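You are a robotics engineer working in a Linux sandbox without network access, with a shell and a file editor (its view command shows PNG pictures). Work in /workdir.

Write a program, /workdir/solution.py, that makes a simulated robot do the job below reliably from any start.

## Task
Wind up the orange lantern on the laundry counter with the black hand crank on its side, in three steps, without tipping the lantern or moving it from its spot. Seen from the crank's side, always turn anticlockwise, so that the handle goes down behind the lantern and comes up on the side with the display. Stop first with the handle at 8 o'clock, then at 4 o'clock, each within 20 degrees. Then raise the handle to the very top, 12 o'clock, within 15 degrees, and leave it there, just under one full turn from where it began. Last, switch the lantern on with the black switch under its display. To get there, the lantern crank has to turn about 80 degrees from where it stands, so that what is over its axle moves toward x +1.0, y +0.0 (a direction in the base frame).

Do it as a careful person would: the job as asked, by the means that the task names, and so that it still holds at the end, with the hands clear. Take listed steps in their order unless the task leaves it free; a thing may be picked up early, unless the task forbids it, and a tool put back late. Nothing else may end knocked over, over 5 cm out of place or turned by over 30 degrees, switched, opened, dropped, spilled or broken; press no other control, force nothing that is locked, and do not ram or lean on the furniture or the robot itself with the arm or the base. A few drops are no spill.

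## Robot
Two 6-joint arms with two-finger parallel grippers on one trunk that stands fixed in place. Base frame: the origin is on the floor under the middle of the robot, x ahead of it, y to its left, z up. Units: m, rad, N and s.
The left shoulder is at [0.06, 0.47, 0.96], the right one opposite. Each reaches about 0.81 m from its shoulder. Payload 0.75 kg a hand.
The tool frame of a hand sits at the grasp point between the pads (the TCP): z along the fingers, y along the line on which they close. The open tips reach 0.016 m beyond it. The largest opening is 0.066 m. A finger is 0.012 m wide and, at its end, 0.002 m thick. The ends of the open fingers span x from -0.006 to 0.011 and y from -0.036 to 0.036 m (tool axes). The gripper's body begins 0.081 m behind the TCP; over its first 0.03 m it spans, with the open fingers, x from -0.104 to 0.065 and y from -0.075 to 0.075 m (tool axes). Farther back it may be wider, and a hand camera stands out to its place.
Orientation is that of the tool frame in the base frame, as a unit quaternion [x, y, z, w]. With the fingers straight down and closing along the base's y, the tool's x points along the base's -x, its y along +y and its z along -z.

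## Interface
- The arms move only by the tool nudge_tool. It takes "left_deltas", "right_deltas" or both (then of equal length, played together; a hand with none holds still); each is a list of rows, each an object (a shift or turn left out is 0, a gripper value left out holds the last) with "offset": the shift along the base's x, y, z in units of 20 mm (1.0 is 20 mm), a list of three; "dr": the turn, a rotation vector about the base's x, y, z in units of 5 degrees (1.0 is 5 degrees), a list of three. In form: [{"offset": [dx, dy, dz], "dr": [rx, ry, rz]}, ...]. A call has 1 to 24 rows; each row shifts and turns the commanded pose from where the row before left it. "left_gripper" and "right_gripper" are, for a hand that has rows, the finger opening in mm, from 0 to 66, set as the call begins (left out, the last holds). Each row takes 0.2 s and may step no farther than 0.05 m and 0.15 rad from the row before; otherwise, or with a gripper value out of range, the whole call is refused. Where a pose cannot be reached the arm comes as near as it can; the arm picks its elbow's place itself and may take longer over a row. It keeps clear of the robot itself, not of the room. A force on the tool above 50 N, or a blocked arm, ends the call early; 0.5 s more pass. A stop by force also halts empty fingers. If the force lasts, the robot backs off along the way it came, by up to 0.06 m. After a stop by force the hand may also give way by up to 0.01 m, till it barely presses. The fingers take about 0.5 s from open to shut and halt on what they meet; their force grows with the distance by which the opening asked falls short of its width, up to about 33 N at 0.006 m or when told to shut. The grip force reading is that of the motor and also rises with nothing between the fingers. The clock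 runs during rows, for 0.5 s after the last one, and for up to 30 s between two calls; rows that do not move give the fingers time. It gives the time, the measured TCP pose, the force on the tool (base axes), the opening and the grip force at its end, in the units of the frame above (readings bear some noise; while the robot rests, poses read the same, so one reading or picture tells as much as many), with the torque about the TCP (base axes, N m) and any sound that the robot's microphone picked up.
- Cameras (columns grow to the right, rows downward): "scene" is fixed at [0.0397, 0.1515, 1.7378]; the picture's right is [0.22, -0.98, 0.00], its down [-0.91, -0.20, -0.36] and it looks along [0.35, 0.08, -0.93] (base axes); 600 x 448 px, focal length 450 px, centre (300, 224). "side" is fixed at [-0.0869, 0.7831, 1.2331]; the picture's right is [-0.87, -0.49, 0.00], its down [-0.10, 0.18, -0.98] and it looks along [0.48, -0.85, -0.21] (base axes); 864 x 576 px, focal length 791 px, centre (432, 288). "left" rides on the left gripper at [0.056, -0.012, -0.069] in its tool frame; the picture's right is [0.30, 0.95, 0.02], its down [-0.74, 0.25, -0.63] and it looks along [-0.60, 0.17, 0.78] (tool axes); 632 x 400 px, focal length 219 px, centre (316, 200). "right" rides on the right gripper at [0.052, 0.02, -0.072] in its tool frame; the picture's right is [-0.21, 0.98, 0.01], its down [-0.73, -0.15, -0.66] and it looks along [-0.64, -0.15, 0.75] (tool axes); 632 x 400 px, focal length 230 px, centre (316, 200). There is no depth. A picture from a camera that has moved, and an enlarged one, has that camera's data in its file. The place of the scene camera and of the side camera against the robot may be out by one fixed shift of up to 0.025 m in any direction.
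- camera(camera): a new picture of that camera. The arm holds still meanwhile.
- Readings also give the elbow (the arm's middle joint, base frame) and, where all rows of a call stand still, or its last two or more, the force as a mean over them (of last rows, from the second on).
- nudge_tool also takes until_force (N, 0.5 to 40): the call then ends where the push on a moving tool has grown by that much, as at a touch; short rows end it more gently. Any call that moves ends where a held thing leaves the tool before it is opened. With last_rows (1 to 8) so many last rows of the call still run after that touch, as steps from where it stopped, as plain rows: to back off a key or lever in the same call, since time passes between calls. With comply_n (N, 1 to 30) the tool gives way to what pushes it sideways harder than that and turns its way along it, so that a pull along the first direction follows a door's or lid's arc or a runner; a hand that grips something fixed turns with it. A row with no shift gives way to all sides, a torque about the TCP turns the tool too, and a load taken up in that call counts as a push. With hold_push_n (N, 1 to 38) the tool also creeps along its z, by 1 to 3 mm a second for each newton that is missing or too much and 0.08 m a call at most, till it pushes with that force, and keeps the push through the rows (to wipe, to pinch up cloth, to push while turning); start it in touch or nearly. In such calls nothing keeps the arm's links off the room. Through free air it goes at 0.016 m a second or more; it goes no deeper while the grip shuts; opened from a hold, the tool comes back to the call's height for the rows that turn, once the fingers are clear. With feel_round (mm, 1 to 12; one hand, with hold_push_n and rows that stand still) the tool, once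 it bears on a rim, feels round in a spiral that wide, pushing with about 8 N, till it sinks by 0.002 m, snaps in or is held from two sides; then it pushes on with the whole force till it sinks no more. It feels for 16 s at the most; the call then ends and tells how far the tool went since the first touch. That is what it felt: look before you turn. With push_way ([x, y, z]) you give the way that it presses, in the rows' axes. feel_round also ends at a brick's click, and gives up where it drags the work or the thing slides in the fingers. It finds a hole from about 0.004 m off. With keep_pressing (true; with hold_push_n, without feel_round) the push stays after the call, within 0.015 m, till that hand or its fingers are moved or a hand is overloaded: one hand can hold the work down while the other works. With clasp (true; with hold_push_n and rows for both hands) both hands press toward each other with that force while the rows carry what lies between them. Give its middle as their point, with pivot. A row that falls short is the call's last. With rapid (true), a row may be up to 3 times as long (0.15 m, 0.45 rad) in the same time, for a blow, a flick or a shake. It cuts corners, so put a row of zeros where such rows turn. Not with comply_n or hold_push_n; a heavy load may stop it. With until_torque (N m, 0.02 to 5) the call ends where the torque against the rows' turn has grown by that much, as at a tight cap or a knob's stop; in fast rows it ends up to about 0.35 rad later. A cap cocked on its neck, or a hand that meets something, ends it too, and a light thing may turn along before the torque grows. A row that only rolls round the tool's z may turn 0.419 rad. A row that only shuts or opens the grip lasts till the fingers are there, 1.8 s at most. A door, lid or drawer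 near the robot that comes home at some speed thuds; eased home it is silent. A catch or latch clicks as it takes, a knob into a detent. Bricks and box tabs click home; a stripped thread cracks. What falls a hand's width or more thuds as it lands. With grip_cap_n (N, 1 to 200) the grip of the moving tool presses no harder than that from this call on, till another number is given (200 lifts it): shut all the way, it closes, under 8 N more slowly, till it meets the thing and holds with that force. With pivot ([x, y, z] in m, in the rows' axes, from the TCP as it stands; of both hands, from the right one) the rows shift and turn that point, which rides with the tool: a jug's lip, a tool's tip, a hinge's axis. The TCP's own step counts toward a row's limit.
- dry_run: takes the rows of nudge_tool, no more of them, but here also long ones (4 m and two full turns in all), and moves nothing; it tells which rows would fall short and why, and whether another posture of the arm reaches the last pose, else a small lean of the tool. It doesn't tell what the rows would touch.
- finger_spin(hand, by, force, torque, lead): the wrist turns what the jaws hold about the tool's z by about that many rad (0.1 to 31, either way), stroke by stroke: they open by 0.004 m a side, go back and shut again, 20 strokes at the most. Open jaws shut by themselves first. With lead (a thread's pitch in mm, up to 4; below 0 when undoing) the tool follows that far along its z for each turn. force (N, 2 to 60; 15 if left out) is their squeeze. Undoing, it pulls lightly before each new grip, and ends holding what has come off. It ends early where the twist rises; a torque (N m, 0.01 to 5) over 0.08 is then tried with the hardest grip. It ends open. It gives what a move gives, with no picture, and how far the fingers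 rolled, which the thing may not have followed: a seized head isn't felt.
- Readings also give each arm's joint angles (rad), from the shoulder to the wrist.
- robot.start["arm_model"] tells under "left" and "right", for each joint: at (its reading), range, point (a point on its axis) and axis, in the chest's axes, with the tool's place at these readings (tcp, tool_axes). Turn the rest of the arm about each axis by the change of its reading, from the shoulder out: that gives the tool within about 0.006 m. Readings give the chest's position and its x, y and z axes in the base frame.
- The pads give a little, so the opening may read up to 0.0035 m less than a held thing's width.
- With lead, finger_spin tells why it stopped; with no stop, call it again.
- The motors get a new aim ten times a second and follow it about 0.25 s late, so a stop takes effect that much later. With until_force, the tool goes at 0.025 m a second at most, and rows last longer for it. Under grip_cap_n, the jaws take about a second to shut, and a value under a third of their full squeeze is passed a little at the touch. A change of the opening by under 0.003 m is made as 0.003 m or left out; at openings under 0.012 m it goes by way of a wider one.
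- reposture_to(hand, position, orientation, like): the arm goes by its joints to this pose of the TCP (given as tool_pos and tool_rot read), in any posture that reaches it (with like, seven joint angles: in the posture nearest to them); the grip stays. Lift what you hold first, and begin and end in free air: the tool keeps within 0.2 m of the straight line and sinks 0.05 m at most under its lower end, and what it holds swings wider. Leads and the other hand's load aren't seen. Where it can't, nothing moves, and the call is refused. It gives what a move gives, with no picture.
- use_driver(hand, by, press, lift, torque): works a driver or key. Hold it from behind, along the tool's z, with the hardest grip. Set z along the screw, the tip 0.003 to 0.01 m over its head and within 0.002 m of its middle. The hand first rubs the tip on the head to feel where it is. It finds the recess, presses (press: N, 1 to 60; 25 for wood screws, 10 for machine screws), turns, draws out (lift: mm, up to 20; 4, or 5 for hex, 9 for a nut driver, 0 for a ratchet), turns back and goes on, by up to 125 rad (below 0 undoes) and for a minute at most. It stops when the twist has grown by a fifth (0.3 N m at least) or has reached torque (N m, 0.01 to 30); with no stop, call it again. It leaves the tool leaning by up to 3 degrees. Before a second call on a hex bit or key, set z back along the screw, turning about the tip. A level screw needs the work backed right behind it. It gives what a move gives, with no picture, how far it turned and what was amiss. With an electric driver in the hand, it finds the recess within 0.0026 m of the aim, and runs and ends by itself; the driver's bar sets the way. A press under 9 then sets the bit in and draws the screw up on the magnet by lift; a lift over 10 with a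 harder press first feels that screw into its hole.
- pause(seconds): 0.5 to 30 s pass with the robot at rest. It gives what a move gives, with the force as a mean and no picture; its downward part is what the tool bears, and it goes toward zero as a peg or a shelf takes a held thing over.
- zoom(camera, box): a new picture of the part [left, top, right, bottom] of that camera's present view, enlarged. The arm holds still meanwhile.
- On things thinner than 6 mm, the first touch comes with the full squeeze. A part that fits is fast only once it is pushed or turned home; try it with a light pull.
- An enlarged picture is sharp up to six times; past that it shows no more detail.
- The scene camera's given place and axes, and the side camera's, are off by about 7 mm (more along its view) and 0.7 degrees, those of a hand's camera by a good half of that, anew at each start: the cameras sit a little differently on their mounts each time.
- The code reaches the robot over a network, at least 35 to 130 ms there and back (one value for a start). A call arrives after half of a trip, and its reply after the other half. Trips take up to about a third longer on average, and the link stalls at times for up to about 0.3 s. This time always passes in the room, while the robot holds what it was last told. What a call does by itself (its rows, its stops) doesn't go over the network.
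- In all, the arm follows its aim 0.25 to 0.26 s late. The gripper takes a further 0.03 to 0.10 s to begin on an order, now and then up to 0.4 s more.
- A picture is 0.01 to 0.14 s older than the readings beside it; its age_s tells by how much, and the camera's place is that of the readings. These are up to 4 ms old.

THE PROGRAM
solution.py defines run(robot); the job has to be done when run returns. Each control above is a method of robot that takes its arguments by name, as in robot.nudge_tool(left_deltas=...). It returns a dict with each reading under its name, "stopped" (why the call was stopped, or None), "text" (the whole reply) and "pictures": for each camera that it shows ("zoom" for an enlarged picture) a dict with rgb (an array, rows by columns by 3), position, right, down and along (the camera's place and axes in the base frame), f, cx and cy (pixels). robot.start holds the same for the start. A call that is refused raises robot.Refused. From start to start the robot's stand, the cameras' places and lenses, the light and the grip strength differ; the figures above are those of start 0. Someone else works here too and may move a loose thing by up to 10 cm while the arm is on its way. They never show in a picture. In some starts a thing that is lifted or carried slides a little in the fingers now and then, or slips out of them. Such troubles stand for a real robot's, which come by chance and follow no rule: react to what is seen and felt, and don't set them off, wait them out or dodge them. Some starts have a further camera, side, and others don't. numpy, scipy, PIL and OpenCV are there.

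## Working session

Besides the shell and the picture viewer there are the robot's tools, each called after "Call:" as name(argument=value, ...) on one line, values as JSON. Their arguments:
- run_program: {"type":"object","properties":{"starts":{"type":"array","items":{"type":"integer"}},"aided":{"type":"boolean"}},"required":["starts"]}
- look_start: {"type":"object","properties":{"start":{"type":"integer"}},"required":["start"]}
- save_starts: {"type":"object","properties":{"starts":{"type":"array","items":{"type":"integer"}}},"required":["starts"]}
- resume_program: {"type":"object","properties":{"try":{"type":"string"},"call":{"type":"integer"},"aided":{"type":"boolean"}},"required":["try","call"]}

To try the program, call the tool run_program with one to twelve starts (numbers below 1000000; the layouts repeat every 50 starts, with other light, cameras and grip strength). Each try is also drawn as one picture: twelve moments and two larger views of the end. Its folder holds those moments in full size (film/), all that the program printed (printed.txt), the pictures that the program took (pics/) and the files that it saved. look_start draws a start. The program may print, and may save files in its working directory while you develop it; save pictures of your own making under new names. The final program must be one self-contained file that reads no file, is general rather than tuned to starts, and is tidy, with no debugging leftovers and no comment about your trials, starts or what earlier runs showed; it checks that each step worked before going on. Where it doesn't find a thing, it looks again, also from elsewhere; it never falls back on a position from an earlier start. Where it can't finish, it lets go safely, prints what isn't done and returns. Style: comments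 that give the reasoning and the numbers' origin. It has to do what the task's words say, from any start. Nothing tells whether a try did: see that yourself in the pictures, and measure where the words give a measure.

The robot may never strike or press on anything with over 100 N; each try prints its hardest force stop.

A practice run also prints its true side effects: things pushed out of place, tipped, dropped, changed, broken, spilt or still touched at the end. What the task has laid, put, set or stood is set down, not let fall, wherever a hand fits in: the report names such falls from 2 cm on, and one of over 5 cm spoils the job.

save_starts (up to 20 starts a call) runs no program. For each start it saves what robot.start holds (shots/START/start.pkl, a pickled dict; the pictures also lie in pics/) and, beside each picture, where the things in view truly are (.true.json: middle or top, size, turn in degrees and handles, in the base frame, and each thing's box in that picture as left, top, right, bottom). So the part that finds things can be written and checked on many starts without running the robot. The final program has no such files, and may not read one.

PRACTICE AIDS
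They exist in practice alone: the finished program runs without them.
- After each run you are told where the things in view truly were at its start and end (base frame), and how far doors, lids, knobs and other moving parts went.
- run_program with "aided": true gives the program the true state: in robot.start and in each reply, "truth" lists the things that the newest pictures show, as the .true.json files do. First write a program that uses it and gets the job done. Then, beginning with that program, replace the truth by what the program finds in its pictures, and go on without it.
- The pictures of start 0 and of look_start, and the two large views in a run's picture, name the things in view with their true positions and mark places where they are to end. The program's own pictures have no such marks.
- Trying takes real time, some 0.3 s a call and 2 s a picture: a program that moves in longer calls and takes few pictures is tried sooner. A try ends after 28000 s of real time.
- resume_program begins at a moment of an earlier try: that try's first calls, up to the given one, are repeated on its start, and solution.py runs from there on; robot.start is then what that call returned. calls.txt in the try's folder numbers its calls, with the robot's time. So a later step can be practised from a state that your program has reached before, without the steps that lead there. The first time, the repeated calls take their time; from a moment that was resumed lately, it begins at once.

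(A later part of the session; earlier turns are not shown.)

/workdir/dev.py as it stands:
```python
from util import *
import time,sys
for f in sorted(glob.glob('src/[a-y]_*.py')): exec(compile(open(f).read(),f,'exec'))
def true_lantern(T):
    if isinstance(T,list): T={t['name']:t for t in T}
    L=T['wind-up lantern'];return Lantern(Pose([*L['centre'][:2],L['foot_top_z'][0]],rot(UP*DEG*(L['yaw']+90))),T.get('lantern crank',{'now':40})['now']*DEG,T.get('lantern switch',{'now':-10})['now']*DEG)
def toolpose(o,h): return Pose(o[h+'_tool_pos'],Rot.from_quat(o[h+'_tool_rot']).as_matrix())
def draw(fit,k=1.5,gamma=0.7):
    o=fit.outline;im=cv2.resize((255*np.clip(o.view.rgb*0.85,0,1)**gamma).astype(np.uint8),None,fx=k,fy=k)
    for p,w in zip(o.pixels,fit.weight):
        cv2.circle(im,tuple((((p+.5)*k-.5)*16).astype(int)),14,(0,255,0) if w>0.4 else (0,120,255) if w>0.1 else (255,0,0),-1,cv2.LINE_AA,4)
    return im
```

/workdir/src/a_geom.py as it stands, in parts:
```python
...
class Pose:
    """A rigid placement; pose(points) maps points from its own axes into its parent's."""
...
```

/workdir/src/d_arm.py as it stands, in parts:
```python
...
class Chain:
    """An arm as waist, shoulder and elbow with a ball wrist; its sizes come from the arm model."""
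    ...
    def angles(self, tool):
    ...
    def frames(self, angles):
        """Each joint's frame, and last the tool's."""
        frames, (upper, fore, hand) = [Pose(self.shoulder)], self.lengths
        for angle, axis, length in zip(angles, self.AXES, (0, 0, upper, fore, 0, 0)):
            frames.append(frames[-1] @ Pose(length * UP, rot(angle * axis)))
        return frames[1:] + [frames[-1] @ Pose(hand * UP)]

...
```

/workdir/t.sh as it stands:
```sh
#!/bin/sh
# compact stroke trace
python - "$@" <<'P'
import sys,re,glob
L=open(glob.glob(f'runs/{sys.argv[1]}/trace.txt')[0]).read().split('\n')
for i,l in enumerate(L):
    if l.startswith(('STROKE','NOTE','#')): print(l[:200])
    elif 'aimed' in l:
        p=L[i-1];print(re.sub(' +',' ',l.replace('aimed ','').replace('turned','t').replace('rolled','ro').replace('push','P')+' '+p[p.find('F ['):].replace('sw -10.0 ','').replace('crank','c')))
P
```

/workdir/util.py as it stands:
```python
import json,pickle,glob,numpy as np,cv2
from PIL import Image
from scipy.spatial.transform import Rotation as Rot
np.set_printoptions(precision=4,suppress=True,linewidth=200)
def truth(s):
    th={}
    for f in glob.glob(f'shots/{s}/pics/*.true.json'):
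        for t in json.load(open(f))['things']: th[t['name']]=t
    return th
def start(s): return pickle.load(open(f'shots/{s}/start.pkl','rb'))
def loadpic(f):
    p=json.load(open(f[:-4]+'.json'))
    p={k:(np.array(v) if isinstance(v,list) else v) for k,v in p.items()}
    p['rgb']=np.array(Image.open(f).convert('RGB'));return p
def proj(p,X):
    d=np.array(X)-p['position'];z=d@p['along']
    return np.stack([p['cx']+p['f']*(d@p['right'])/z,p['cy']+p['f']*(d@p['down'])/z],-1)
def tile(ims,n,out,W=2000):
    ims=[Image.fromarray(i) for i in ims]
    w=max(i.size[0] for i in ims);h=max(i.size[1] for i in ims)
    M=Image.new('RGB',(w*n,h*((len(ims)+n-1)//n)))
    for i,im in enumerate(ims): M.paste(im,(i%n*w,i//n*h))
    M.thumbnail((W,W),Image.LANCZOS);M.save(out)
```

Call:
run_program(starts=[3], aided=true)

```text
start 3: the program ran to its end; ended at 143 s after 91 calls; force stops 1, the hardest at 50 N; side effects: the hand isn't clear of lantern crank; picture: runs/016_start3/film.png
truly, at the start (base frame, m): lantern crank middle [0.478, 0.138, 0.984], turned to 40.0 degrees (shut 0.0, open 360.0); lantern switch middle [0.406, 0.079, 0.923], turned to -10.0 degrees (shut -10.0, open 10.0); wind-up lantern middle [0.455, 0.078, 0.989], turned -91.0 degrees; canvas shoe middle [0.448, -0.257, 0.915], turned 0.0 degrees; hand towel middle [0.49, 0.571, 0.939], its own corners [[0.32, 0.538, 0.822], [0.641, 0.568, 0.811], [0.652, 0.584, 0.843], [0.336, 0.586, 0.823]], 12% lying open; tea towel middle [0.63, 0.495, 1.192], its own corners [[0.487, 0.484, 1.089], [0.76, 0.486, 1.098], [0.768, 0.516, 1.09], [0.496, 0.504, 1.1]], 12% lying open; shoe dryer button middle [0.552, -0.289, 0.898], slid to -0.0 (shut 0.0, open 0.003)
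truly, at the end (base frame, m): lantern crank middle [0.441, 0.117, 0.929], turned to 149.6 degrees (shut 0.0, open 360.0); lantern switch middle [0.36, 0.077, 0.923], turned to -10.0 degrees (shut -10.0, open 10.0); wind-up lantern middle [0.407, 0.063, 0.989], turned -106.0 degrees; canvas shoe middle [0.448, -0.257, 0.915], turned 0.0 degrees; sewing drawer middle [0.543, -0.14, 0.644], slid to 0.0 (shut 0.0, open 0.39); shoe dryer middle [0.713, -0.17, 0.948], turned -87.0 degrees; shoe dryer button middle [0.552, -0.289, 0.898], slid to -0.0 (shut 0.0, open 0.003); hand towel middle [0.49, 0.571, 0.939], its own corners [[0.32, 0.538, 0.822], [0.641, 0.568, 0.811], [0.652, 0.584, 0.843], [0.336, 0.586, 0.823]], 12% lying open; succulent middle [0.855, 0.139, 0.927], turned 23.0 degrees
truly, parts that move: lantern crank turns from 0 (shut) to 360 (open) degrees: 40 at the start, 40 to 149.6 on the way, 149.6 at the end; lantern switch turns from -10 (shut) to 10 (open) degrees: -10 at the start, -10 to -10 on the way, -10 at the end; shoe dryer button slides from 0 (shut) to 3 (open) mm: -0 at the start, -0 to -0 on the way, -0 at the end; sewing drawer slides from 0 (shut) to 390 (open) mm: 0 at the start, 0 to 0 on the way, 0 at the end
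Not done: the fingers missed the handle
{'tilt': 2, 'back': 0, 'top': 149.6, 'shift': 53, 'yaw': 15.0, 't': 142.6} || crank 149.6 sw -10.0 d[-48 -15] yaw -15 tilt 0
```

```bash
cd /workdir && ./t.sh 016_start3; tail -25 runs/016_start3/trace.txt | cut -c1-150
```

```text
NOTE stopped in row 3 (right hand): the force on the tool passed its limit at 50 N (the readings are from after the stop); the commanded pose is now the measured one {'stopped in row 3 (right hand)': 
STROKE 38/38:80 e10
 10.0 t 7.9 ro 10.6 P 7.0 est 43.9 r 48.2 a 71.6 [ 1.8 -1.9 0.1] F [-17 7 10] w 0.0159 || c 41.0 d[ 2 -3] yaw -3 tilt 0
 17.9 t 15.1 ro 20.0 P 7.8 est 51.1 r 50.1 a 71.3 [ 2.2 -2.2 0.4] F [-15 8 11] w 0.0155 || c 46.3 d[ 3 -3] yaw -4 tilt 0
 25.1 t 23.4 ro 30.0 P 9.0 est 59.4 r 50.7 a 70.8 [ 2.2 -2.2 0.4] F [-14 7 11] w 0.0155 || c 56.0 d[ 3 -3] yaw -4 tilt 0
 33.4 t 32.1 ro 40.1 P 9.7 est 68.1 r 50.9 a 70.0 [ 1.9 -2.2 0.2] F [-14 6 12] w 0.0153 || c 66.1 d[ 2 -3] yaw -4 tilt 0
 42.1 t 40.7 ro 50.6 P 10.2 est 76.7 r 50.6 a 69.3 [ 1.5 -2. 0.2] F [-14 7 11] w 0.0153 || c 75.6 d[ 1 -4] yaw -4 tilt 0
 50.7 t 48.0 ro 61.3 P 10.7 est 84.0 r 50.2 a 68.6 [ 1.3 -1.8 0.2] F [-13 6 12] w 0.0152 || c 83.5 d[ 1 -4] yaw -5 tilt 0
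 58.0 t 54.2 ro 72.3 P 11.8 est 90.2 r 50.0 a 68.6 [ 1.3 -1.8 0.2] F [-16 8 14] w 0.0147 || c 89.6 d[ 1 -4] yaw -5 tilt 0
 64.2 t 63.1 ro 83.4 P 13.3 est 99.1 r 49.5 a 68.5 [ 1.2 -1.7 0.1] F [-17 7 14] w 0.0146 || c 99.4 d[ 0 -4] yaw -5 tilt 0
 73.1 t 71.4 ro 94.7 P 13.8 est 107.4 r 49.1 a 68.5 [ 1.1 -1.6 0.1] F [-18 6 14] w 0.0144 || c 108.6 d[ 0 -4] yaw -5 tilt 0
STROKE 46/-10:11 e11
 10.0 t 9.6 ro 11.6 P 14.4 est 115.0 r 46.7 a 75.7 [ 0.8 -1.4 0.2] F [-23 12 14] w 0.0155 || c 117.8 d[-1 -7] yaw -9 tilt 0
 14.2 t 12.3 ro 17.8 P 14.6 est 117.7 r 46.8 a 75.3 [ 0.8 -1.4 0.2] F [-24 13 15] w 0.0152 || c 120.0 d[-1 -8] yaw -10 tilt 0
STROKE 38/30:40 e10
 10.0 t 8.9 ro 11.3 P 15.4 est 125.4 r 46.1 a 76.5 [ 0.8 -1.4 0.3] F [-16 8 15] w 0.0156 || c 128.6 d[-2 -9] yaw -9 tilt 0
 18.9 t 16.8 ro 22.7 P 15.8 est 133.3 r 45.8 a 74.4 [ 0.8 -1.4 0.3] F [-13 6 13] w 0.0152 || c 133.3 d[ -4 -10] yaw -9 tilt 0
 26.8 t 26.8 ro 34.1 P 16.6 est 143.3 r 46.0 a 72.6 [ 0.8 -1.3 0.3] F [-12 7 12] w 0.0151 || c 141.2 d[ -5 -11] yaw -10 tilt 1
 36.8 t 36.7 ro 45.9 P 16.6 est 153.2 r 43.8 a 71.0 [ 0.8 -1.3 0.3] F [-14 6 10] w 0.0142 || c 141.3 d[-13 -11] yaw -10 tilt 0
 43.6 t 43.5 ro 54.0 P 16.7 est 160.0 r 43.2 a 70.6 [ 0.5 -1.1 0.4] F [-16 6 10] w 0.0139 || c 141.4 d[-17 -11] yaw -10 tilt 0
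STROKE 38/38:49 e5
 10.0 t 9.9 ro 11.2 P 16.7 est 148.2 r 43.9 a 74.6 [-0.3 -0.6 0.2] F [-10 5 13] w 0.0165 || c 148.4 d[-19 -14] yaw -9 tilt 0
 19.9 t 20.8 ro 22.6 P 16.8 est 159.1 r 42.8 a 70.8 [-0.3 -0.6 0.2] F [-11 3 9] w 0.0159 || c 149.4 d[-27 -16] yaw -9 tilt 0
 30.8 t 36.2 ro 33.9 P 16.4 est 174.6 r 42.5 a 69.7 [-0.3 -0.6 0.2] F [-14 4 5] w 0.0152 || c 149.5 d[-37 -15] yaw -9 tilt 0
 46.2 t 51.0 ro 45.0 P 14.2 est 189.4 r 44.0 a 69.4 [-0.3 -0.6 0.2] F [-18 6 1] w 0.0146 || c 149.6 d[-46 -13] yaw -9 tilt 2
STROKE 38/14:47 e10
115.6 l 2  err [ 1.2 -0.5 -0.1] [-0.1 -0.3  0. ] F [-14   6   2] w 0.0399 || crank 141.4 sw -10.0 d[-17 -12] yaw -11 tilt 0
117.0 l 4  err [-1.5  0.2 -0.2] [-0.1  0.4 -0.2] F [-14   7   3] w 0.0399 || crank 141.4 sw -10.0 d[-17 -12] yaw -11 tilt 0
   pic 16 q0.63 n263 [-0.5 -0.1  0.1] [ 0.   0.1 -0.2  0.2] crank 141.8 sup 0.46 130 || crank 141.4 sw -10.0 d[-17 -12] yaw -11 tilt 0
119.2 l 4 {'left_gripper': 0} err [-0.4 -0.3  0.4] [ 0.1  0.1 -0.2] F [-12   5   2] w 0.0164 || crank 141.4 sw -10.0 d[-17 -12] yaw -10 tilt 0
120.8 l 5  err [-0.4 -1.1  0.7] [-1.2  1.   0.4] F [-10   5  13] w 0.0165 || crank 148.4 sw -10.0 d[-19 -14] yaw -9 tilt 0
      aimed 10.0 turned 9.9 rolled 11.2 push 16.7 est 148.2 r 43.9 a 74.6 [-0.3 -0.6  0.2]
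122.1 l 3  err [-2.1 -4.7  1.5] [-1.8  1.2 -0.5] F [-11   3   9] w 0.0159 || crank 149.4 sw -10.0 d[-27 -16] yaw -9 tilt 0
      aimed 19.9 turned 20.8 rolled 22.6 push 16.8 est 159.1 r 42.8 a 70.8 [-0.3 -0.6  0.2]
123.3 l 3  err [-5.5 -5.1  1.8] [-1.7  1.2 -0.9] F [-14   4   5] w 0.0152 || crank 149.5 sw -10.0 d[-37 -15] yaw -9 tilt 0
      aimed 30.8 turned 36.2 rolled 33.9 push 16.4 est 174.6 r 42.5 a 69.7 [-0.3 -0.6  0.2]
124.5 l 3  err [-4.8 -5.6  1.2] [-2.   1.  -1.2] F [-18   6   1] w 0.0146 || crank 149.6 sw -10.0 d[-46 -13] yaw -9 tilt 2
      aimed 46.2 turned 51.0 rolled 45.0 push 14.2 est 189.4 r 44.0 a 69.4 [-0.3 -0.6  0.2]
125.9 l 4  err [-5.4 -8.1  3.9] [-3.5  0.3 -2. ] F [-12   4   0] w 0.0146 || crank 149.6 sw -10.0 d[-51 -16] yaw -11 tilt 2
128.2 l 3 {'left_gripper': 40.0} err [-5.4 -8.1  4. ] [-3.5  0.3 -2. ] F [-4  2  0] w 0.0396 || crank 149.6 sw -10.0 d[-49 -13] yaw -12 tilt 0
129.6 l 4  err [ 2.2 -4.9  3.9] [-2.1 -0.1 -0.6] F [ 1 -2 -6] w 0.0396 || crank 149.6 sw -10.0 d[-49 -13] yaw -12 tilt 0
   pic 17 q0.54 n349 [-32.7  -1.5  -0.6] [ 0.2  0.  -1.3  3.6] crank 193.0 sup 0.01 85 || crank 149.6 sw -10.0 d[-49 -13] yaw -12 tilt 0
STROKE 38/14:47 e10
134.2 l 10  err [0.6 0.5 3.7] [ 0.1 -0.7 -0.1] F [16 -6 -4] w 0.0396 || crank 149.6 sw -10.0 d[-49 -13] yaw -12 tilt 0
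   pic 18 q0.48 n337 [-2.2 -0.8  0.8] [-0.3 -0.1 -0.2 -0.2] crank 192.8 sup 0.00 96 || crank 149.6 sw -10.0 d[-49 -13] yaw -12 tilt 0
136.4 l 4  err [-0.2  1.3 -2.9] [0.3 0.2 0. ] F [4 1 7] w 0.0396 || crank 149.6 sw -10.0 d[-49 -13] yaw -12 tilt 0
137.6 l 3  err [-0.5  0.3 -2.4] [0.2 0.2 0. ] F [ 9 -3 -7] w 0.0396 || crank 149.6 sw -10.0 d[-49 -13] yaw -12 tilt 0
139.4 l 6  err [-4.8  2.2 -4.6] [ 0.4  1.2 -0.1] F [-13   9   4] w 0.0395 || crank 149.6 sw -10.0 d[-49 -14] yaw -13 tilt 0
   pic 19 q0.43 n301 [-1.2 -0.3  0.3] [-0.1 -0.1 -0.1 -0.2] crank 192.6 sup 0.01 113 || crank 149.6 sw -10.0 d[-49 -14] yaw -13 tilt 0
141.0 l 2  err [-0.8  0.1 -1.7] [ 0.1  0.1 -0.1] F [-12   7   2] w 0.0394 || crank 149.6 sw -10.0 d[-48 -15] yaw -15 tilt 0
142.6 l 4 {'left_gripper': 0} err [ 0.1 -0.4 -0.4] [-0.  -0.1  0.1] F [-12   8   2] w 0.0 || crank 149.6 sw -10.0 d[-48 -15] yaw -15 tilt 0
```

```bash
cd /workdir && sed -n 9,22p runs/016_start3/trace.txt | cut -c1-400; python - <<'E'
import pickle,numpy as np
np.set_printoptions(precision=1,suppress=True)
L=[e for e in pickle.load(open('/workdir/runs/016_start3/log.pkl','rb')) if 'o' in e]
for e in L[3:]:
    o=e['o'];print(o['time_s'],e['hand'][0],o['right_contact_force'],o['right_tool_pos'],end=' | ')
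E
```

```text
 17.6 r 11  err [ 1.4 -0.8 -0.4] [ 0.  -0.5  0.1] F [-15 -21  -8] w 0.066 || crank 40.0 sw -10.0 d[0 0] yaw +0 tilt 0
   pic 5 q0.80 n125 [-0.5  0.2  0.2] [ 0.   0.2 -0.  -0. ] crank 40.0 sup 0.00 0 || crank 40.0 sw -10.0 d[0 0] yaw +0 tilt 0
 19.4 r 4  err [ 0.3 -0.9 -4.4] [-0.6  0.2  0.3] F [4 6 9] w 0.066 || crank 40.0 sw -10.0 d[0 0] yaw +0 tilt 0
 20.4 r 2  err [ 0.7  0.  -0. ] [ 0.   0.1 -0.3] F [-18 -26 -14] w 0.066 || crank 40.0 sw -10.0 d[0 0] yaw +0 tilt 0
 21.2 r 1  err [1.1 0.8 0.8] [ 0.  -0.3  0.2] F [17 23 14] w 0.066 || crank 40.0 sw -10.0 d[0 0] yaw +0 tilt 0
 22.8 r 5  err [0.9 0.7 0.8] [ 0.2 -0.4  0.2] F [ 8 10 22] w 0.066 || crank 40.0 sw -10.0 d[0 0] yaw +0 tilt 0
 24.2 r 4  err [0.9 1.  0.7] [ 0.2 -0.4  0.2] F [ 7  8 37] w 0.066 || crank 40.0 sw -10.0 d[0 0] yaw +0 tilt 0
NOTE stopped in row 3 (right hand): the force on the tool passed its limit at 50 N (the readings are from after the stop); the commanded pose is now the measured one {'stopped in row 3 (right hand)': 'the force on the tool passed its limit at 50 N (the readings are from after the stop); the commanded pose is now the measured one'}
 25.3 r 3  err [1.7 1.3 0.7] [ 0.5 -0.5  0.2] F [ 6 10  7] w 0.066 || crank 40.0 sw -10.0 d[0 0] yaw +0 tilt 0
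 26.7 l 3 {'left_gripper': 40.0} err [4.8 5.6 5.9] [-2.2 -0.2  2. ] F [ 1 -1  0] w 0.04 || crank 40.0 sw -10.0 d[0 0] yaw +0 tilt 0
STROKE 38/38:80 e10
 35.9 l 25  err [-2.2 -1.1 -7.9] [ 2.1  1.3 -0.5] F [ 2 -1  6] w 0.04 || crank 40.0 sw -10.0 d[0 0] yaw +0 tilt 0
   pic 6 q0.65 n449 [-1.6 -2.5  1. ] [-0.2  0.3 -0.9 -0.4] crank 39.6 sup 0.61 89 || crank 40.0 sw -10.0 d[0 0] yaw +0 tilt 0
 38.1 l 4  err [5.7 0.9 6.7] [-0.1 -1.1  0.5] F [-14   6   0] w 0.04 || crank 40.0 sw -10.0 d[0 0] yaw +0 tilt 0
17.6 r [-14.6, -21.0, -8.1] [0.4492, 0.0639, 1.1333] | 19.4 r [3.9, 5.5, 8.6] [0.4528, 0.0706, 1.1115] | 20.4 r [-18.3, -25.7, -13.9] [0.4532, 0.0715, 1.1159] | 21.2 r [17.3, 23.4, 14.2] [0.4536, 0.0723, 1.1087] | 22.8 r [7.9, 10.0, 22.4] [0.4533, 0.0722, 1.1087] | 24.2 r [7.1, 8.2, 36.7] [0.4533, 0.0725, 1.1086] | 25.3 r [6.3, 10.3, 7.4] [0.4541, 0.0728, 1.1086] | 26.7 l [7.2, 9.6, 6.2] [0.4541, 0.0728, 1.1086] | 35.9 l [6.7, 9.5, 6.0] [0.4541, 0.0728, 1.1086] | 38.1 l [7.1, 9.5, 6.1] [0.4541, 0.0728, 1.1086] | 39.3 l [6.3, 9.3, 6.1] [0.4541, 0.0728, 1.1086] | 40.7 l [6.8, 9.4, 5.9] [0.4541, 0.0728, 1.1086] | 42.4 l [6.5, 8.9, 6.2] [0.4541, 0.0728, 1.1086] | 44.0 l [7.1, 9.3, 5.6] [0.4541, 0.0728, 1.1086] | 45.4 l [-8.4, -12.3, -8.6] [0.4559, 0.0709, 1.1087] | 46.6 l [-6.9, -12.1, -6.4] [0.4563, 0.0706, 1.109] | 47.9 l [-6.7, -11.6, -6.2] [0.4563, 0.0706, 1.109] | 49.1 l [-7.1, -10.8, -6.3] [0.456, 0.0706, 1.1088] | 50.3 l [-7.1, -11.3, -7.2] [0.4556, 0.0708, 1.1088] | 51.5 l [-7.3, -11.1, -5.5] [0.4554, 0.071, 1.1088] | 52.7 l [-6.5, -11.0, -6.6] [0.4554, 0.071, 1.1088] | 53.9 l [-7.1, -11.1, -5.8] [0.4553, 0.0711, 1.1087] | 55.1 l [-6.9, -10.7, -5.4] [0.4552, 0.0712, 1.1087] | 56.5 l [-7.7, -10.3, -6.2] [0.455, 0.0713, 1.1087] | 57.9 l [-5.6, -10.1, -5.9] [0.4549, 0.0714,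 1.1087] | 59.2 l [-6.8, -10.7, -5.3] [0.4549, 0.0714, 1.1088] | 63.8 l [-7.2, -10.2, -5.9] [0.4549, 0.0714, 1.1088] | 65.7 l [-8.1, -10.1, -5.8] [0.4549, 0.0714, 1.1088] | 67.5 l [-7.2, -9.7, -6.5] [0.4549, 0.0714, 1.1088] | 69.1 l [-7.1, -10.0, -6.8] [0.4549, 0.0714, 1.1088] | 70.7 l [-7.0, -10.8, -6.5] [0.4549, 0.0714, 1.1088] | 72.5 l [-5.4, -10.1, -5.0] [0.4549, 0.0714, 1.1088] | 73.7 l [-6.5, -10.3, -6.2] [0.4549, 0.0714, 1.1088] | 75.1 l [-6.2, -10.7, -5.3] [0.455, 0.0714, 1.1088] | 77.3 l [-7.2, -9.7, -6.8] [0.455, 0.0714, 1.1088] | 78.5 l [-6.6, -10.4, -6.3] [0.455, 0.0714, 1.1088] | 88.7 l [-6.6, -10.0, -6.2] [0.4549, 0.0714, 1.1089] | 90.5 l [-6.1, -9.7, -5.4] [0.4549, 0.0714, 1.1089] | 91.9 l [-5.7, -10.3, -4.2] [0.4549, 0.0714, 1.1089] | 94.1 l [-6.9, -9.2, -5.7] [0.4549, 0.0714, 1.1089] | 95.9 l [-6.1, -9.8, -6.6] [0.4549, 0.0714, 1.1089] | 97.4 l [-6.6, -9.5, -6.3] [0.4549, 0.0714, 1.1089] | 98.6 l [-7.1, -10.1, -6.4] [0.4549, 0.0715, 1.1089] | 99.8 l [-7.1, -9.1, -6.0] [0.4549, 0.0715, 1.1089] | 101.0 l [-7.0, -9.0, -6.4] [0.4546, 0.0717, 1.109] | 102.4 l [-6.6, -9.7, -6.9] [0.4538, 0.0722, 1.1088] | 104.0 l [-7.1, -11.1, -5.2] [0.4538, 0.0722, 1.1088] | 105.2 l [-6.3, -9.3, -6.1] [0.4538, 0.0722, 1.1088] | 112.8 l [-6.7, -10.2, -6.1] [0.4538, 0.0722, 1.1088] | 114.6 l [-7.2, -9.4, -4.9] [0.4538, 0.0722, 1.1088] | 115.6 l [-6.6, -9.6, -5.2] [0.4538, 0.0722, 1.1088] | 117.0 l [-7.2, -9.3, -5.6] [0.4538, 0.0722, 1.1088] | 119.2 l [-6.8, -10.5, -6.2] [0.4538, 0.0722, 1.1088] | 120.8 l [-7.3, -9.9, -6.0] [0.4538, 0.0722, 1.1088] | 122.1 l [-6.5, -9.1, -6.4] [0.4538, 0.0722, 1.1088] | 123.3 l [-6.7, -10.1, -5.7] [0.4538, 0.0722, 1.1088] | 124.5 l [-6.4, -8.9, -5.3] [0.4538, 0.0722, 1.1088] | 125.9 l [-7.6, -9.9, -5.7] [0.4538, 0.0722, 1.1088] | 128.2 l [-5.2,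 -9.7, -5.5] [0.4538, 0.0722, 1.1088] | 129.6 l [-7.2, -8.7, -6.3] [0.4538, 0.0722, 1.1088] | 134.2 l [-6.4, -9.5, -5.9] [0.4538, 0.0722, 1.1089] | 136.4 l [-6.0, -9.4, -5.6] [0.4538, 0.0722, 1.1089] | 137.6 l [-6.5, -10.4, -5.9] [0.4538, 0.0722, 1.1089] | 139.4 l [-6.5, -9.3, -5.2] [0.4538, 0.0722, 1.1089] | 141.0 l [-6.8, -9.0, -5.7] [0.4538, 0.0722, 1.1089] | 142.6 l [-6.0, -8.7, -5.5] [0.4538, 0.0722, 1.1089] | 
```

```bash
cd /workdir && cat > f1.py <<'E'
from dev import *
np.set_printoptions(precision=2,floatmode='fixed')
run=sys.argv[1];s=int(run.split('start')[1]);st=start(s)
C=Chain(st,'left',toolpose(st,'left'))
def jac(q):
    F=C.frames(q);W=np.array([f.R@a for f,a in zip(F,C.AXES)]);return np.vstack([np.cross(W,F[-1].p-np.array([f.p for f in F[:6]])).T,W.T])
L=[e for e in pickle.load(open(f'runs/{run}/log.pkl','rb')) if 'o' in e and e['hand']=='left'];q0=np.zeros(6)
for e in L:
    o=e['o'];q=C.angles(toolpose(o,'left'));tau=jac(q).T@np.r_[o['left_contact_force'],o['left_ft_torque']];d=C.angles(Pose(*e['cmd']))-q
    if float(sys.argv[2])<o['time_s']<float(sys.argv[3]): print('%5.1f'%o['time_s'],'G' if o['left_opening']<.03 else ' ',' '.join('%4.0f'%x for x in(q-q0)*1000),'| tau',' '.join('%5.2f'%x for x in -tau),'| aim',' '.join('%4.0f'%x for x in d*1000),e['way'])
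    q0=q
E
python f1.py 014_start3 30 166
```

```text
 35.7    109  312  239 -963 -487 1846 | tau  0.41  2.61  2.66  0.65 -0.35 -0.07 | aim   -5    3   18  -41  -37   39 [1 1 1 0 0 1]
 37.7     -1   30  -30  -70  -19   58 | tau  0.84  1.14 -2.64 -0.76 -1.71 -0.10 | aim  -10    5   -1  -27  -31   24 [0 1 0 0 0 1]
 38.9     -9    3   12    8    2   -8 | tau -0.93  2.45  2.65  0.70  0.35  0.03 | aim  -10    4   11  -20  -26   16 [0 1 1 1 1 0]
 39.9     -0    1   -9   22    4  -22 | tau  1.41  0.02 -3.94 -0.89 -1.33  0.06 | aim  -10    1    1  -36  -26   32 [0 1 0 1 1 0]
 41.3    -34   52  -38  -48  -27   31 | tau  1.33  1.33 -3.22 -0.88 -2.07 -0.10 | aim   -9    6   -2  -31  -30   29 [0 1 0 0 0 1]
 43.0      0   10  -11   10    1   -8 | tau  2.34  0.13 -4.23 -0.92 -1.79  0.02 | aim   -6    5   -2  -28  -27   33 [0 1 0 1 1 1]
 44.6 G   -1   -1    0    1   -4    0 | tau  1.51 -0.02 -3.87 -0.82 -1.69  0.07 | aim   -5    6   -2  -29  -23   32 [0 1 0 1 1 1]
 46.0 G   25   54 -105  177  113 -302 | tau  1.99  6.13 -0.78 -0.13 -2.60 -0.24 | aim   -5   34    2    0  -27  -11 [1 1 0 1 1 0]
 47.3 G   23   64 -105  106  128 -235 | tau  1.25  6.19 -0.64 -0.13 -2.73 -0.27 | aim   -8   33   -1   13  -23  -16 [1 1 0 1 1 0]
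 48.5 G   23   82 -121   64  148 -197 | tau  1.69  5.62 -1.09 -0.02 -3.18 -0.21 | aim  -11   24    8   16  -30  -15 [1 1 0 1 1 0]
 50.0 G   17   77 -105   29  130 -171 | tau  1.16  5.52 -0.81  0.02 -3.09 -0.22 | aim  -11   29   -3   19  -16  -16 [1 1 0 1 1 0]
 51.1 G   17   87 -110   -1  138 -157 | tau  0.58  6.07 -0.75 -0.00 -3.69 -0.14 | aim  -13   27   -3   25  -18  -13 [1 1 0 0 1 0]
 52.5 G   13   86 -106  -19  126 -151 | tau  1.45  6.59 -0.50  0.46 -4.18 -0.14 | aim  -13   33   -9   29  -11  -15 [1 1 0 0 1 0]
 53.7 G   11   94 -109  -36  127 -153 | tau  1.86  6.88 -0.29  0.67 -4.50 -0.14 | aim  -14   30   -5   32  -16  -11 [1 1 0 0 1 0]
 54.9 G    8   87  -86  -55  106 -156 | tau  1.58  7.61  0.16  0.86 -4.93 -0.20 | aim  -13   37  -17   34  -10   -9 [1 1 0 0 1 0]
 56.1 G    7   77  -63  -78   87 -146 | tau  1.77  8.46  0.80  1.33 -5.11 -0.08 | aim  -15   49  -35   42    1  -19 [1 1 0 0 1 0]
 57.5 G    2    1   20  -36  -16   24 | tau -4.44  1.30  2.56  0.69  1.97  0.16 | aim   -7  -11  -16    8  -11    8 [1 1 0 0 1 0]
 59.1      1   -1    3   -0   -9    8 | tau -3.14  0.15  1.89  0.48  2.06  0.07 | aim   -8  -10  -19    8   -2    1 [1 1 0 0 1 0]
 60.3     16    1   -2  -31   -2   21 | tau -0.38  1.86  1.06  0.58 -0.35 -0.01 | aim   -1   11  -26    7   -1   -0 [1 1 0 1 1 0]
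 71.0    -64 -582  794   59 -843 1406 | tau -3.30 -1.35  4.03  0.84  2.84 -0.08 | aim  -13  -38   14  -11  -38   12 [0 0 1 1 0 1]
 72.9    -24   20  -42  -18  -49    5 | tau  2.10  0.41 -4.17 -1.22 -2.87 -0.09 | aim  -11   -1    3  -21  -42   19 [0 1 0 0 0 1]
 74.1     -1   -7   19   -5   -8    3 | tau -2.53 -2.21  3.26  0.81  2.66  0.01 | aim   -9  -43   24  -26  -38   24 [0 0 1 0 0 1]
 76.1    -31   48  -31  -27  -28   14 | tau  1.80  0.51 -4.04 -1.06 -2.70 -0.02 | aim  -10   -2    5  -24  -37   18 [0 1 0 0 0 1]
 78.4 G   -0    2   -1   -2    0   -2 | tau  1.39  0.60 -3.14 -0.84 -2.31 -0.04 | aim  -10   -4    7  -23  -37   20 [0 1 0 0 0 1]
 80.2 G   16   43  -67   88  105 -234 | tau  3.27  9.56  1.74  1.10 -3.42 -0.21 | aim   -5   45    2   29  -29  -23 [1 1 0 1 1 0]
 81.4 G   16   54  -89   77  130 -224 | tau  1.51  9.84  1.63  1.24 -3.35 -0.04 | aim  -10   49    2   39  -24  -16 [1 1 0 1 1 0]
 82.6 G   16   67 -101   41  143 -196 | tau  1.24 10.82  2.28  1.90 -3.59  0.04 | aim  -15   54    1   49  -20  -16 [1 1 0 1 1 0]
 83.8 G   13   74 -100   13  143 -177 | tau  1.07 11.84  2.23  2.08 -4.55 -0.10 | aim  -17   64   -8   57  -14  -20 [1 1 0 1 1 0]
 85.0 G    9   77 -101   -7  138 -169 | tau  0.58 13.54  3.26  2.50 -4.90 -0.19 | aim  -18   72   -9   55  -10  -19 [1 1 0 0 1 0]
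 86.2 G    9   80  -92  -36  129 -163 | tau  1.20 13.22  2.94  2.58 -5.22 -0.09 | aim  -21   73  -13   57   -9  -18 [1 1 0 0 1 0]
 87.6 G    4   -6   31  -35  -17   27 | tau -5.56  1.75  4.07  1.14  2.45  0.03 | aim  -10  -17  -16   11  -20   -9 [1 1 0 0 1 0]
 89.0     -1    0   -1    0  -12   -3 | tau -2.58 -0.13  2.05  0.63  1.88 -0.03 | aim   -8  -17  -16   10   -8   -6 [1 1 0 0 1 0]
 90.2     20    1    5  -22   -6   12 | tau -1.21  0.20  1.15  0.32  0.78  0.04 | aim   -0   -5  -14    6   -7   -0 [1 1 0 1 1 0]
 97.9    -71 -497  734 -282 -765 1448 | tau -2.67 -2.17  2.87  0.66  2.14 -0.07 | aim  -13  -34   14  -38  -33   32 [0 0 1 0 0 1]
 99.8    -19   18  -35  -55  -39   36 | tau  0.75  1.13 -3.11 -1.00 -1.87 -0.09 | aim  -12    5   -7  -38  -34   34 [0 1 0 0 0 1]
101.0     -1   13   10  -11   -7   15 | tau  0.01  2.71  2.76  0.79  0.17 -0.01 | aim  -10    3   11  -28  -29   20 [0 1 1 0 0 1]
102.6    -28   52  -51  -14  -18   -9 | tau  1.50  1.04 -3.46 -1.01 -2.11 -0.03 | aim  -14    5   -7  -32  -32   25 [0 1 0 0 0 1]
104.8 G   -1    2   -5   12   -1  -10 | tau  1.44  0.57 -4.23 -1.02 -2.21  0.10 | aim  -13    4   -2  -44  -31   35 [0 1 0 0 0 1]
107.1 G   15   24  -57  152   82 -296 | tau  1.95 13.99  5.23  1.88 -3.36 -0.14 | aim  -12   72   10   32  -29  -17 [1 1 0 1 1 0]
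108.3 G   18   43  -87  138  125 -287 | tau  1.22 12.56  4.95  2.38 -2.60  0.07 | aim  -19   62   15   40  -30   -3 [1 1 0 1 1 0]
109.5 G   16   56  -97   85  140 -237 | tau -0.07  9.11  3.76  2.08 -1.45  0.13 | aim  -22   44    5   48  -12  -12 [1 1 0 1 1 0]
110.7 G   12   66 -104   53  150 -208 | tau -0.09  5.82  1.62  1.24 -1.30  0.09 | aim  -22   29   -3   38   -3   -9 [1 1 0 1 1 0]
112.0 G    8   71  -99   20  153 -183 | tau  0.92  2.06 -1.77 -0.35 -1.99 -0.02 | aim  -19   10  -11   20   -1   -8 [1 1 0 0 1 0]
113.2 G    5   65  -78   -9  133 -152 | tau  2.19 -0.33 -3.33 -1.35 -1.99 -0.31 | aim  -15    0  -20    5    7  -23 [1 1 0 0 1 0]
114.6 G    3    1   16  -34  -13   18 | tau -3.89  0.14  2.35  0.23  1.68  0.17 | aim  -10  -15  -14    1  -19    6 [1 1 0 0 1 0]
116.0     -2    1   -2   -3   -4    5 | tau -0.16 -0.84 -0.76 -0.47 -0.50  0.05 | aim   -8  -17  -12    5  -16    2 [1 1 0 0 1 0]
117.4     22   -1    0  -35   -2   19 | tau  1.15 -4.04 -2.74 -1.66  0.41 -0.02 | aim   -2  -38  -18   13   -7   -0 [1 0 0 1 1 0]
123.2    -63 -422  560  -81 -595  810 | tau -2.62 -2.00  3.65  0.78  2.69 -0.07 | aim  -15  -34   10   -9  -40    8 [0 0 1 0 0 1]
125.3    -20   11    5  -41  -64   16 | tau -0.23  2.37  2.14  0.64 -0.32 -0.05 | aim  -12    8    3   -7  -35    2 [0 1 1 0 0 1]
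126.9    -33   55  -44  -28  -33    4 | tau  1.96  0.61 -4.09 -1.12 -2.68 -0.05 | aim  -12    7  -14   -9  -30    6 [0 1 0 0 0 1]
128.7     -3   -8   -1   13  -14  -25 | tau -2.53 -2.46  2.20  0.50  2.12  0.05 | aim  -13  -36   10  -12  -38    6 [0 0 1 1 0 0]
130.3 G   -1   -3    5   -9   -7    8 | tau -2.24  0.70  5.22  1.21  2.03 -0.11 | aim  -13  -33    5   -3  -31   -2 [0 0 1 1 0 0]
132.3 G   20   37  -63   92  121 -230 | tau  0.15  2.75 -0.34 -0.10 -0.64 -0.20 | aim  -19   17   -3   13  -13  -22 [1 1 0 1 1 0]
133.6 G   18   43  -67   63  130 -203 | tau  0.55  0.01 -2.54 -0.83 -0.66 -0.14 | aim  -19    7  -17   11   -0  -21 [1 1 0 1 1 0]
134.9 G   18   55  -72   28  131 -170 | tau  0.34  0.21 -2.22 -0.65 -0.56 -0.15 | aim  -21   -1  -24    7   11  -25 [1 1 0 1 1 0]
136.1 G   16   65  -81    8  135 -158 | tau  1.08 -1.60 -4.49 -1.75 -1.27 -0.12 | aim  -21   -9  -24   -3   13  -21 [1 1 0 0 1 0]
137.3 G   13   65  -70  -17  123 -150 | tau  1.36 -1.21 -3.66 -1.97 -1.10 -0.11 | aim  -20   -9  -33   -8   19  -17 [1 1 0 0 1 0]
138.7 G    1    2    9  -23  -11    6 | tau -3.36  1.39  3.16  0.76  1.40  0.19 | aim   -9  -17  -11   11  -27   -0 [1 1 0 0 1 0]
140.1     -0   -2    3   -2  -11    1 | tau -0.53 -0.93  0.09  0.02  0.27  0.02 | aim   -9  -15  -13   12  -16   -1 [1 1 0 0 1 0]
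141.5     22  -10    1  -10   -7    8 | tau -0.95 -3.50 -0.66 -0.86  1.62 -0.03 | aim   -1  -35  -20   11   -8   -7 [1 0 0 1 1 0]
147.3    -82 -376  469 -114 -584  867 | tau -2.66 -1.67  3.34  0.87  2.26  0.10 | aim  -15  -31   13  -18  -40   20 [0 0 1 0 0 1]
149.0    -44  -13   46 -115 -141   44 | tau -2.12 -1.44  3.84  0.77  1.91 -0.07 | aim  -15  -28    5  -15  -35    5 [0 0 1 0 0 1]
150.6    -37   61  -58  -30  -29   -6 | tau  0.83  0.35 -3.75 -0.97 -1.67 -0.06 | aim  -12   10  -10  -25  -30   23 [0 1 0 0 0 1]
152.2      0    0   24  -42   -3   41 | tau -0.67  2.34  2.79  0.60 -0.07 -0.03 | aim  -10    8    0  -18  -32   11 [0 1 1 0 0 1]
153.4     -0   -0   -2    4   -2  -10 | tau  1.02  0.37 -2.29 -0.62 -1.31 -0.09 | aim   -8    6  -13  -14  -31    8 [0 1 0 1 0 0]
154.4      1    1   -3   -1    1   -0 | tau  2.01 -0.16 -4.09 -0.86 -1.64  0.04 | aim   -8    4  -13  -10  -32    7 [0 1 0 1 0 0]
156.0 G   -0   -1    1   -1   -3    5 | tau  2.00  0.39 -2.99 -0.64 -1.19  0.03 | aim   -8    5  -14   -9  -29    1 [0 1 0 1 0 0]
157.6 G   22   22  -43  126  114 -266 | tau  0.36  0.51 -1.11 -0.20  0.03 -0.02 | aim  -17   10  -14   12   -2  -14 [1 1 0 1 1 0]
158.8 G   23   39  -59   84  141 -213 | tau  1.08  0.10 -1.93 -0.36 -0.34 -0.07 | aim  -16   -3  -15    6    0  -16 [1 1 0 1 1 0]
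160.0 G   20   39  -54   42  138 -170 | tau  1.93 -1.18 -3.53 -1.24 -0.69 -0.09 | aim  -14   -7  -23   -4    6  -20 [1 1 0 1 1 0]
161.2 G   15   36  -39    4  126 -138 | tau  2.70 -5.40 -7.33 -2.85 -0.91 -0.12 | aim  -10   -7  -38   -9   12  -28 [1 1 0 0 1 0]
162.4 G   12   40  -46  -11  118 -136 | tau  3.47 -5.74 -7.48 -3.73 -0.98 -0.29 | aim   -6  -14  -35  -20   13  -21 [1 1 0 0 1 0]
163.7 G   10   38  -32  -33  103 -120 | tau  4.27 -5.73 -7.72 -4.12 -1.27 -0.24 | aim   -2  -14  -43  -23   20  -22 [1 1 0 0 1 0]
165.1 G   -1    1   11   -0  -22   27 | tau -1.31 -2.00  0.19 -0.65  0.98 -0.32 | aim   -3  -13  -17  -10  -10  -20 [1 1 0 0 1 0]
```

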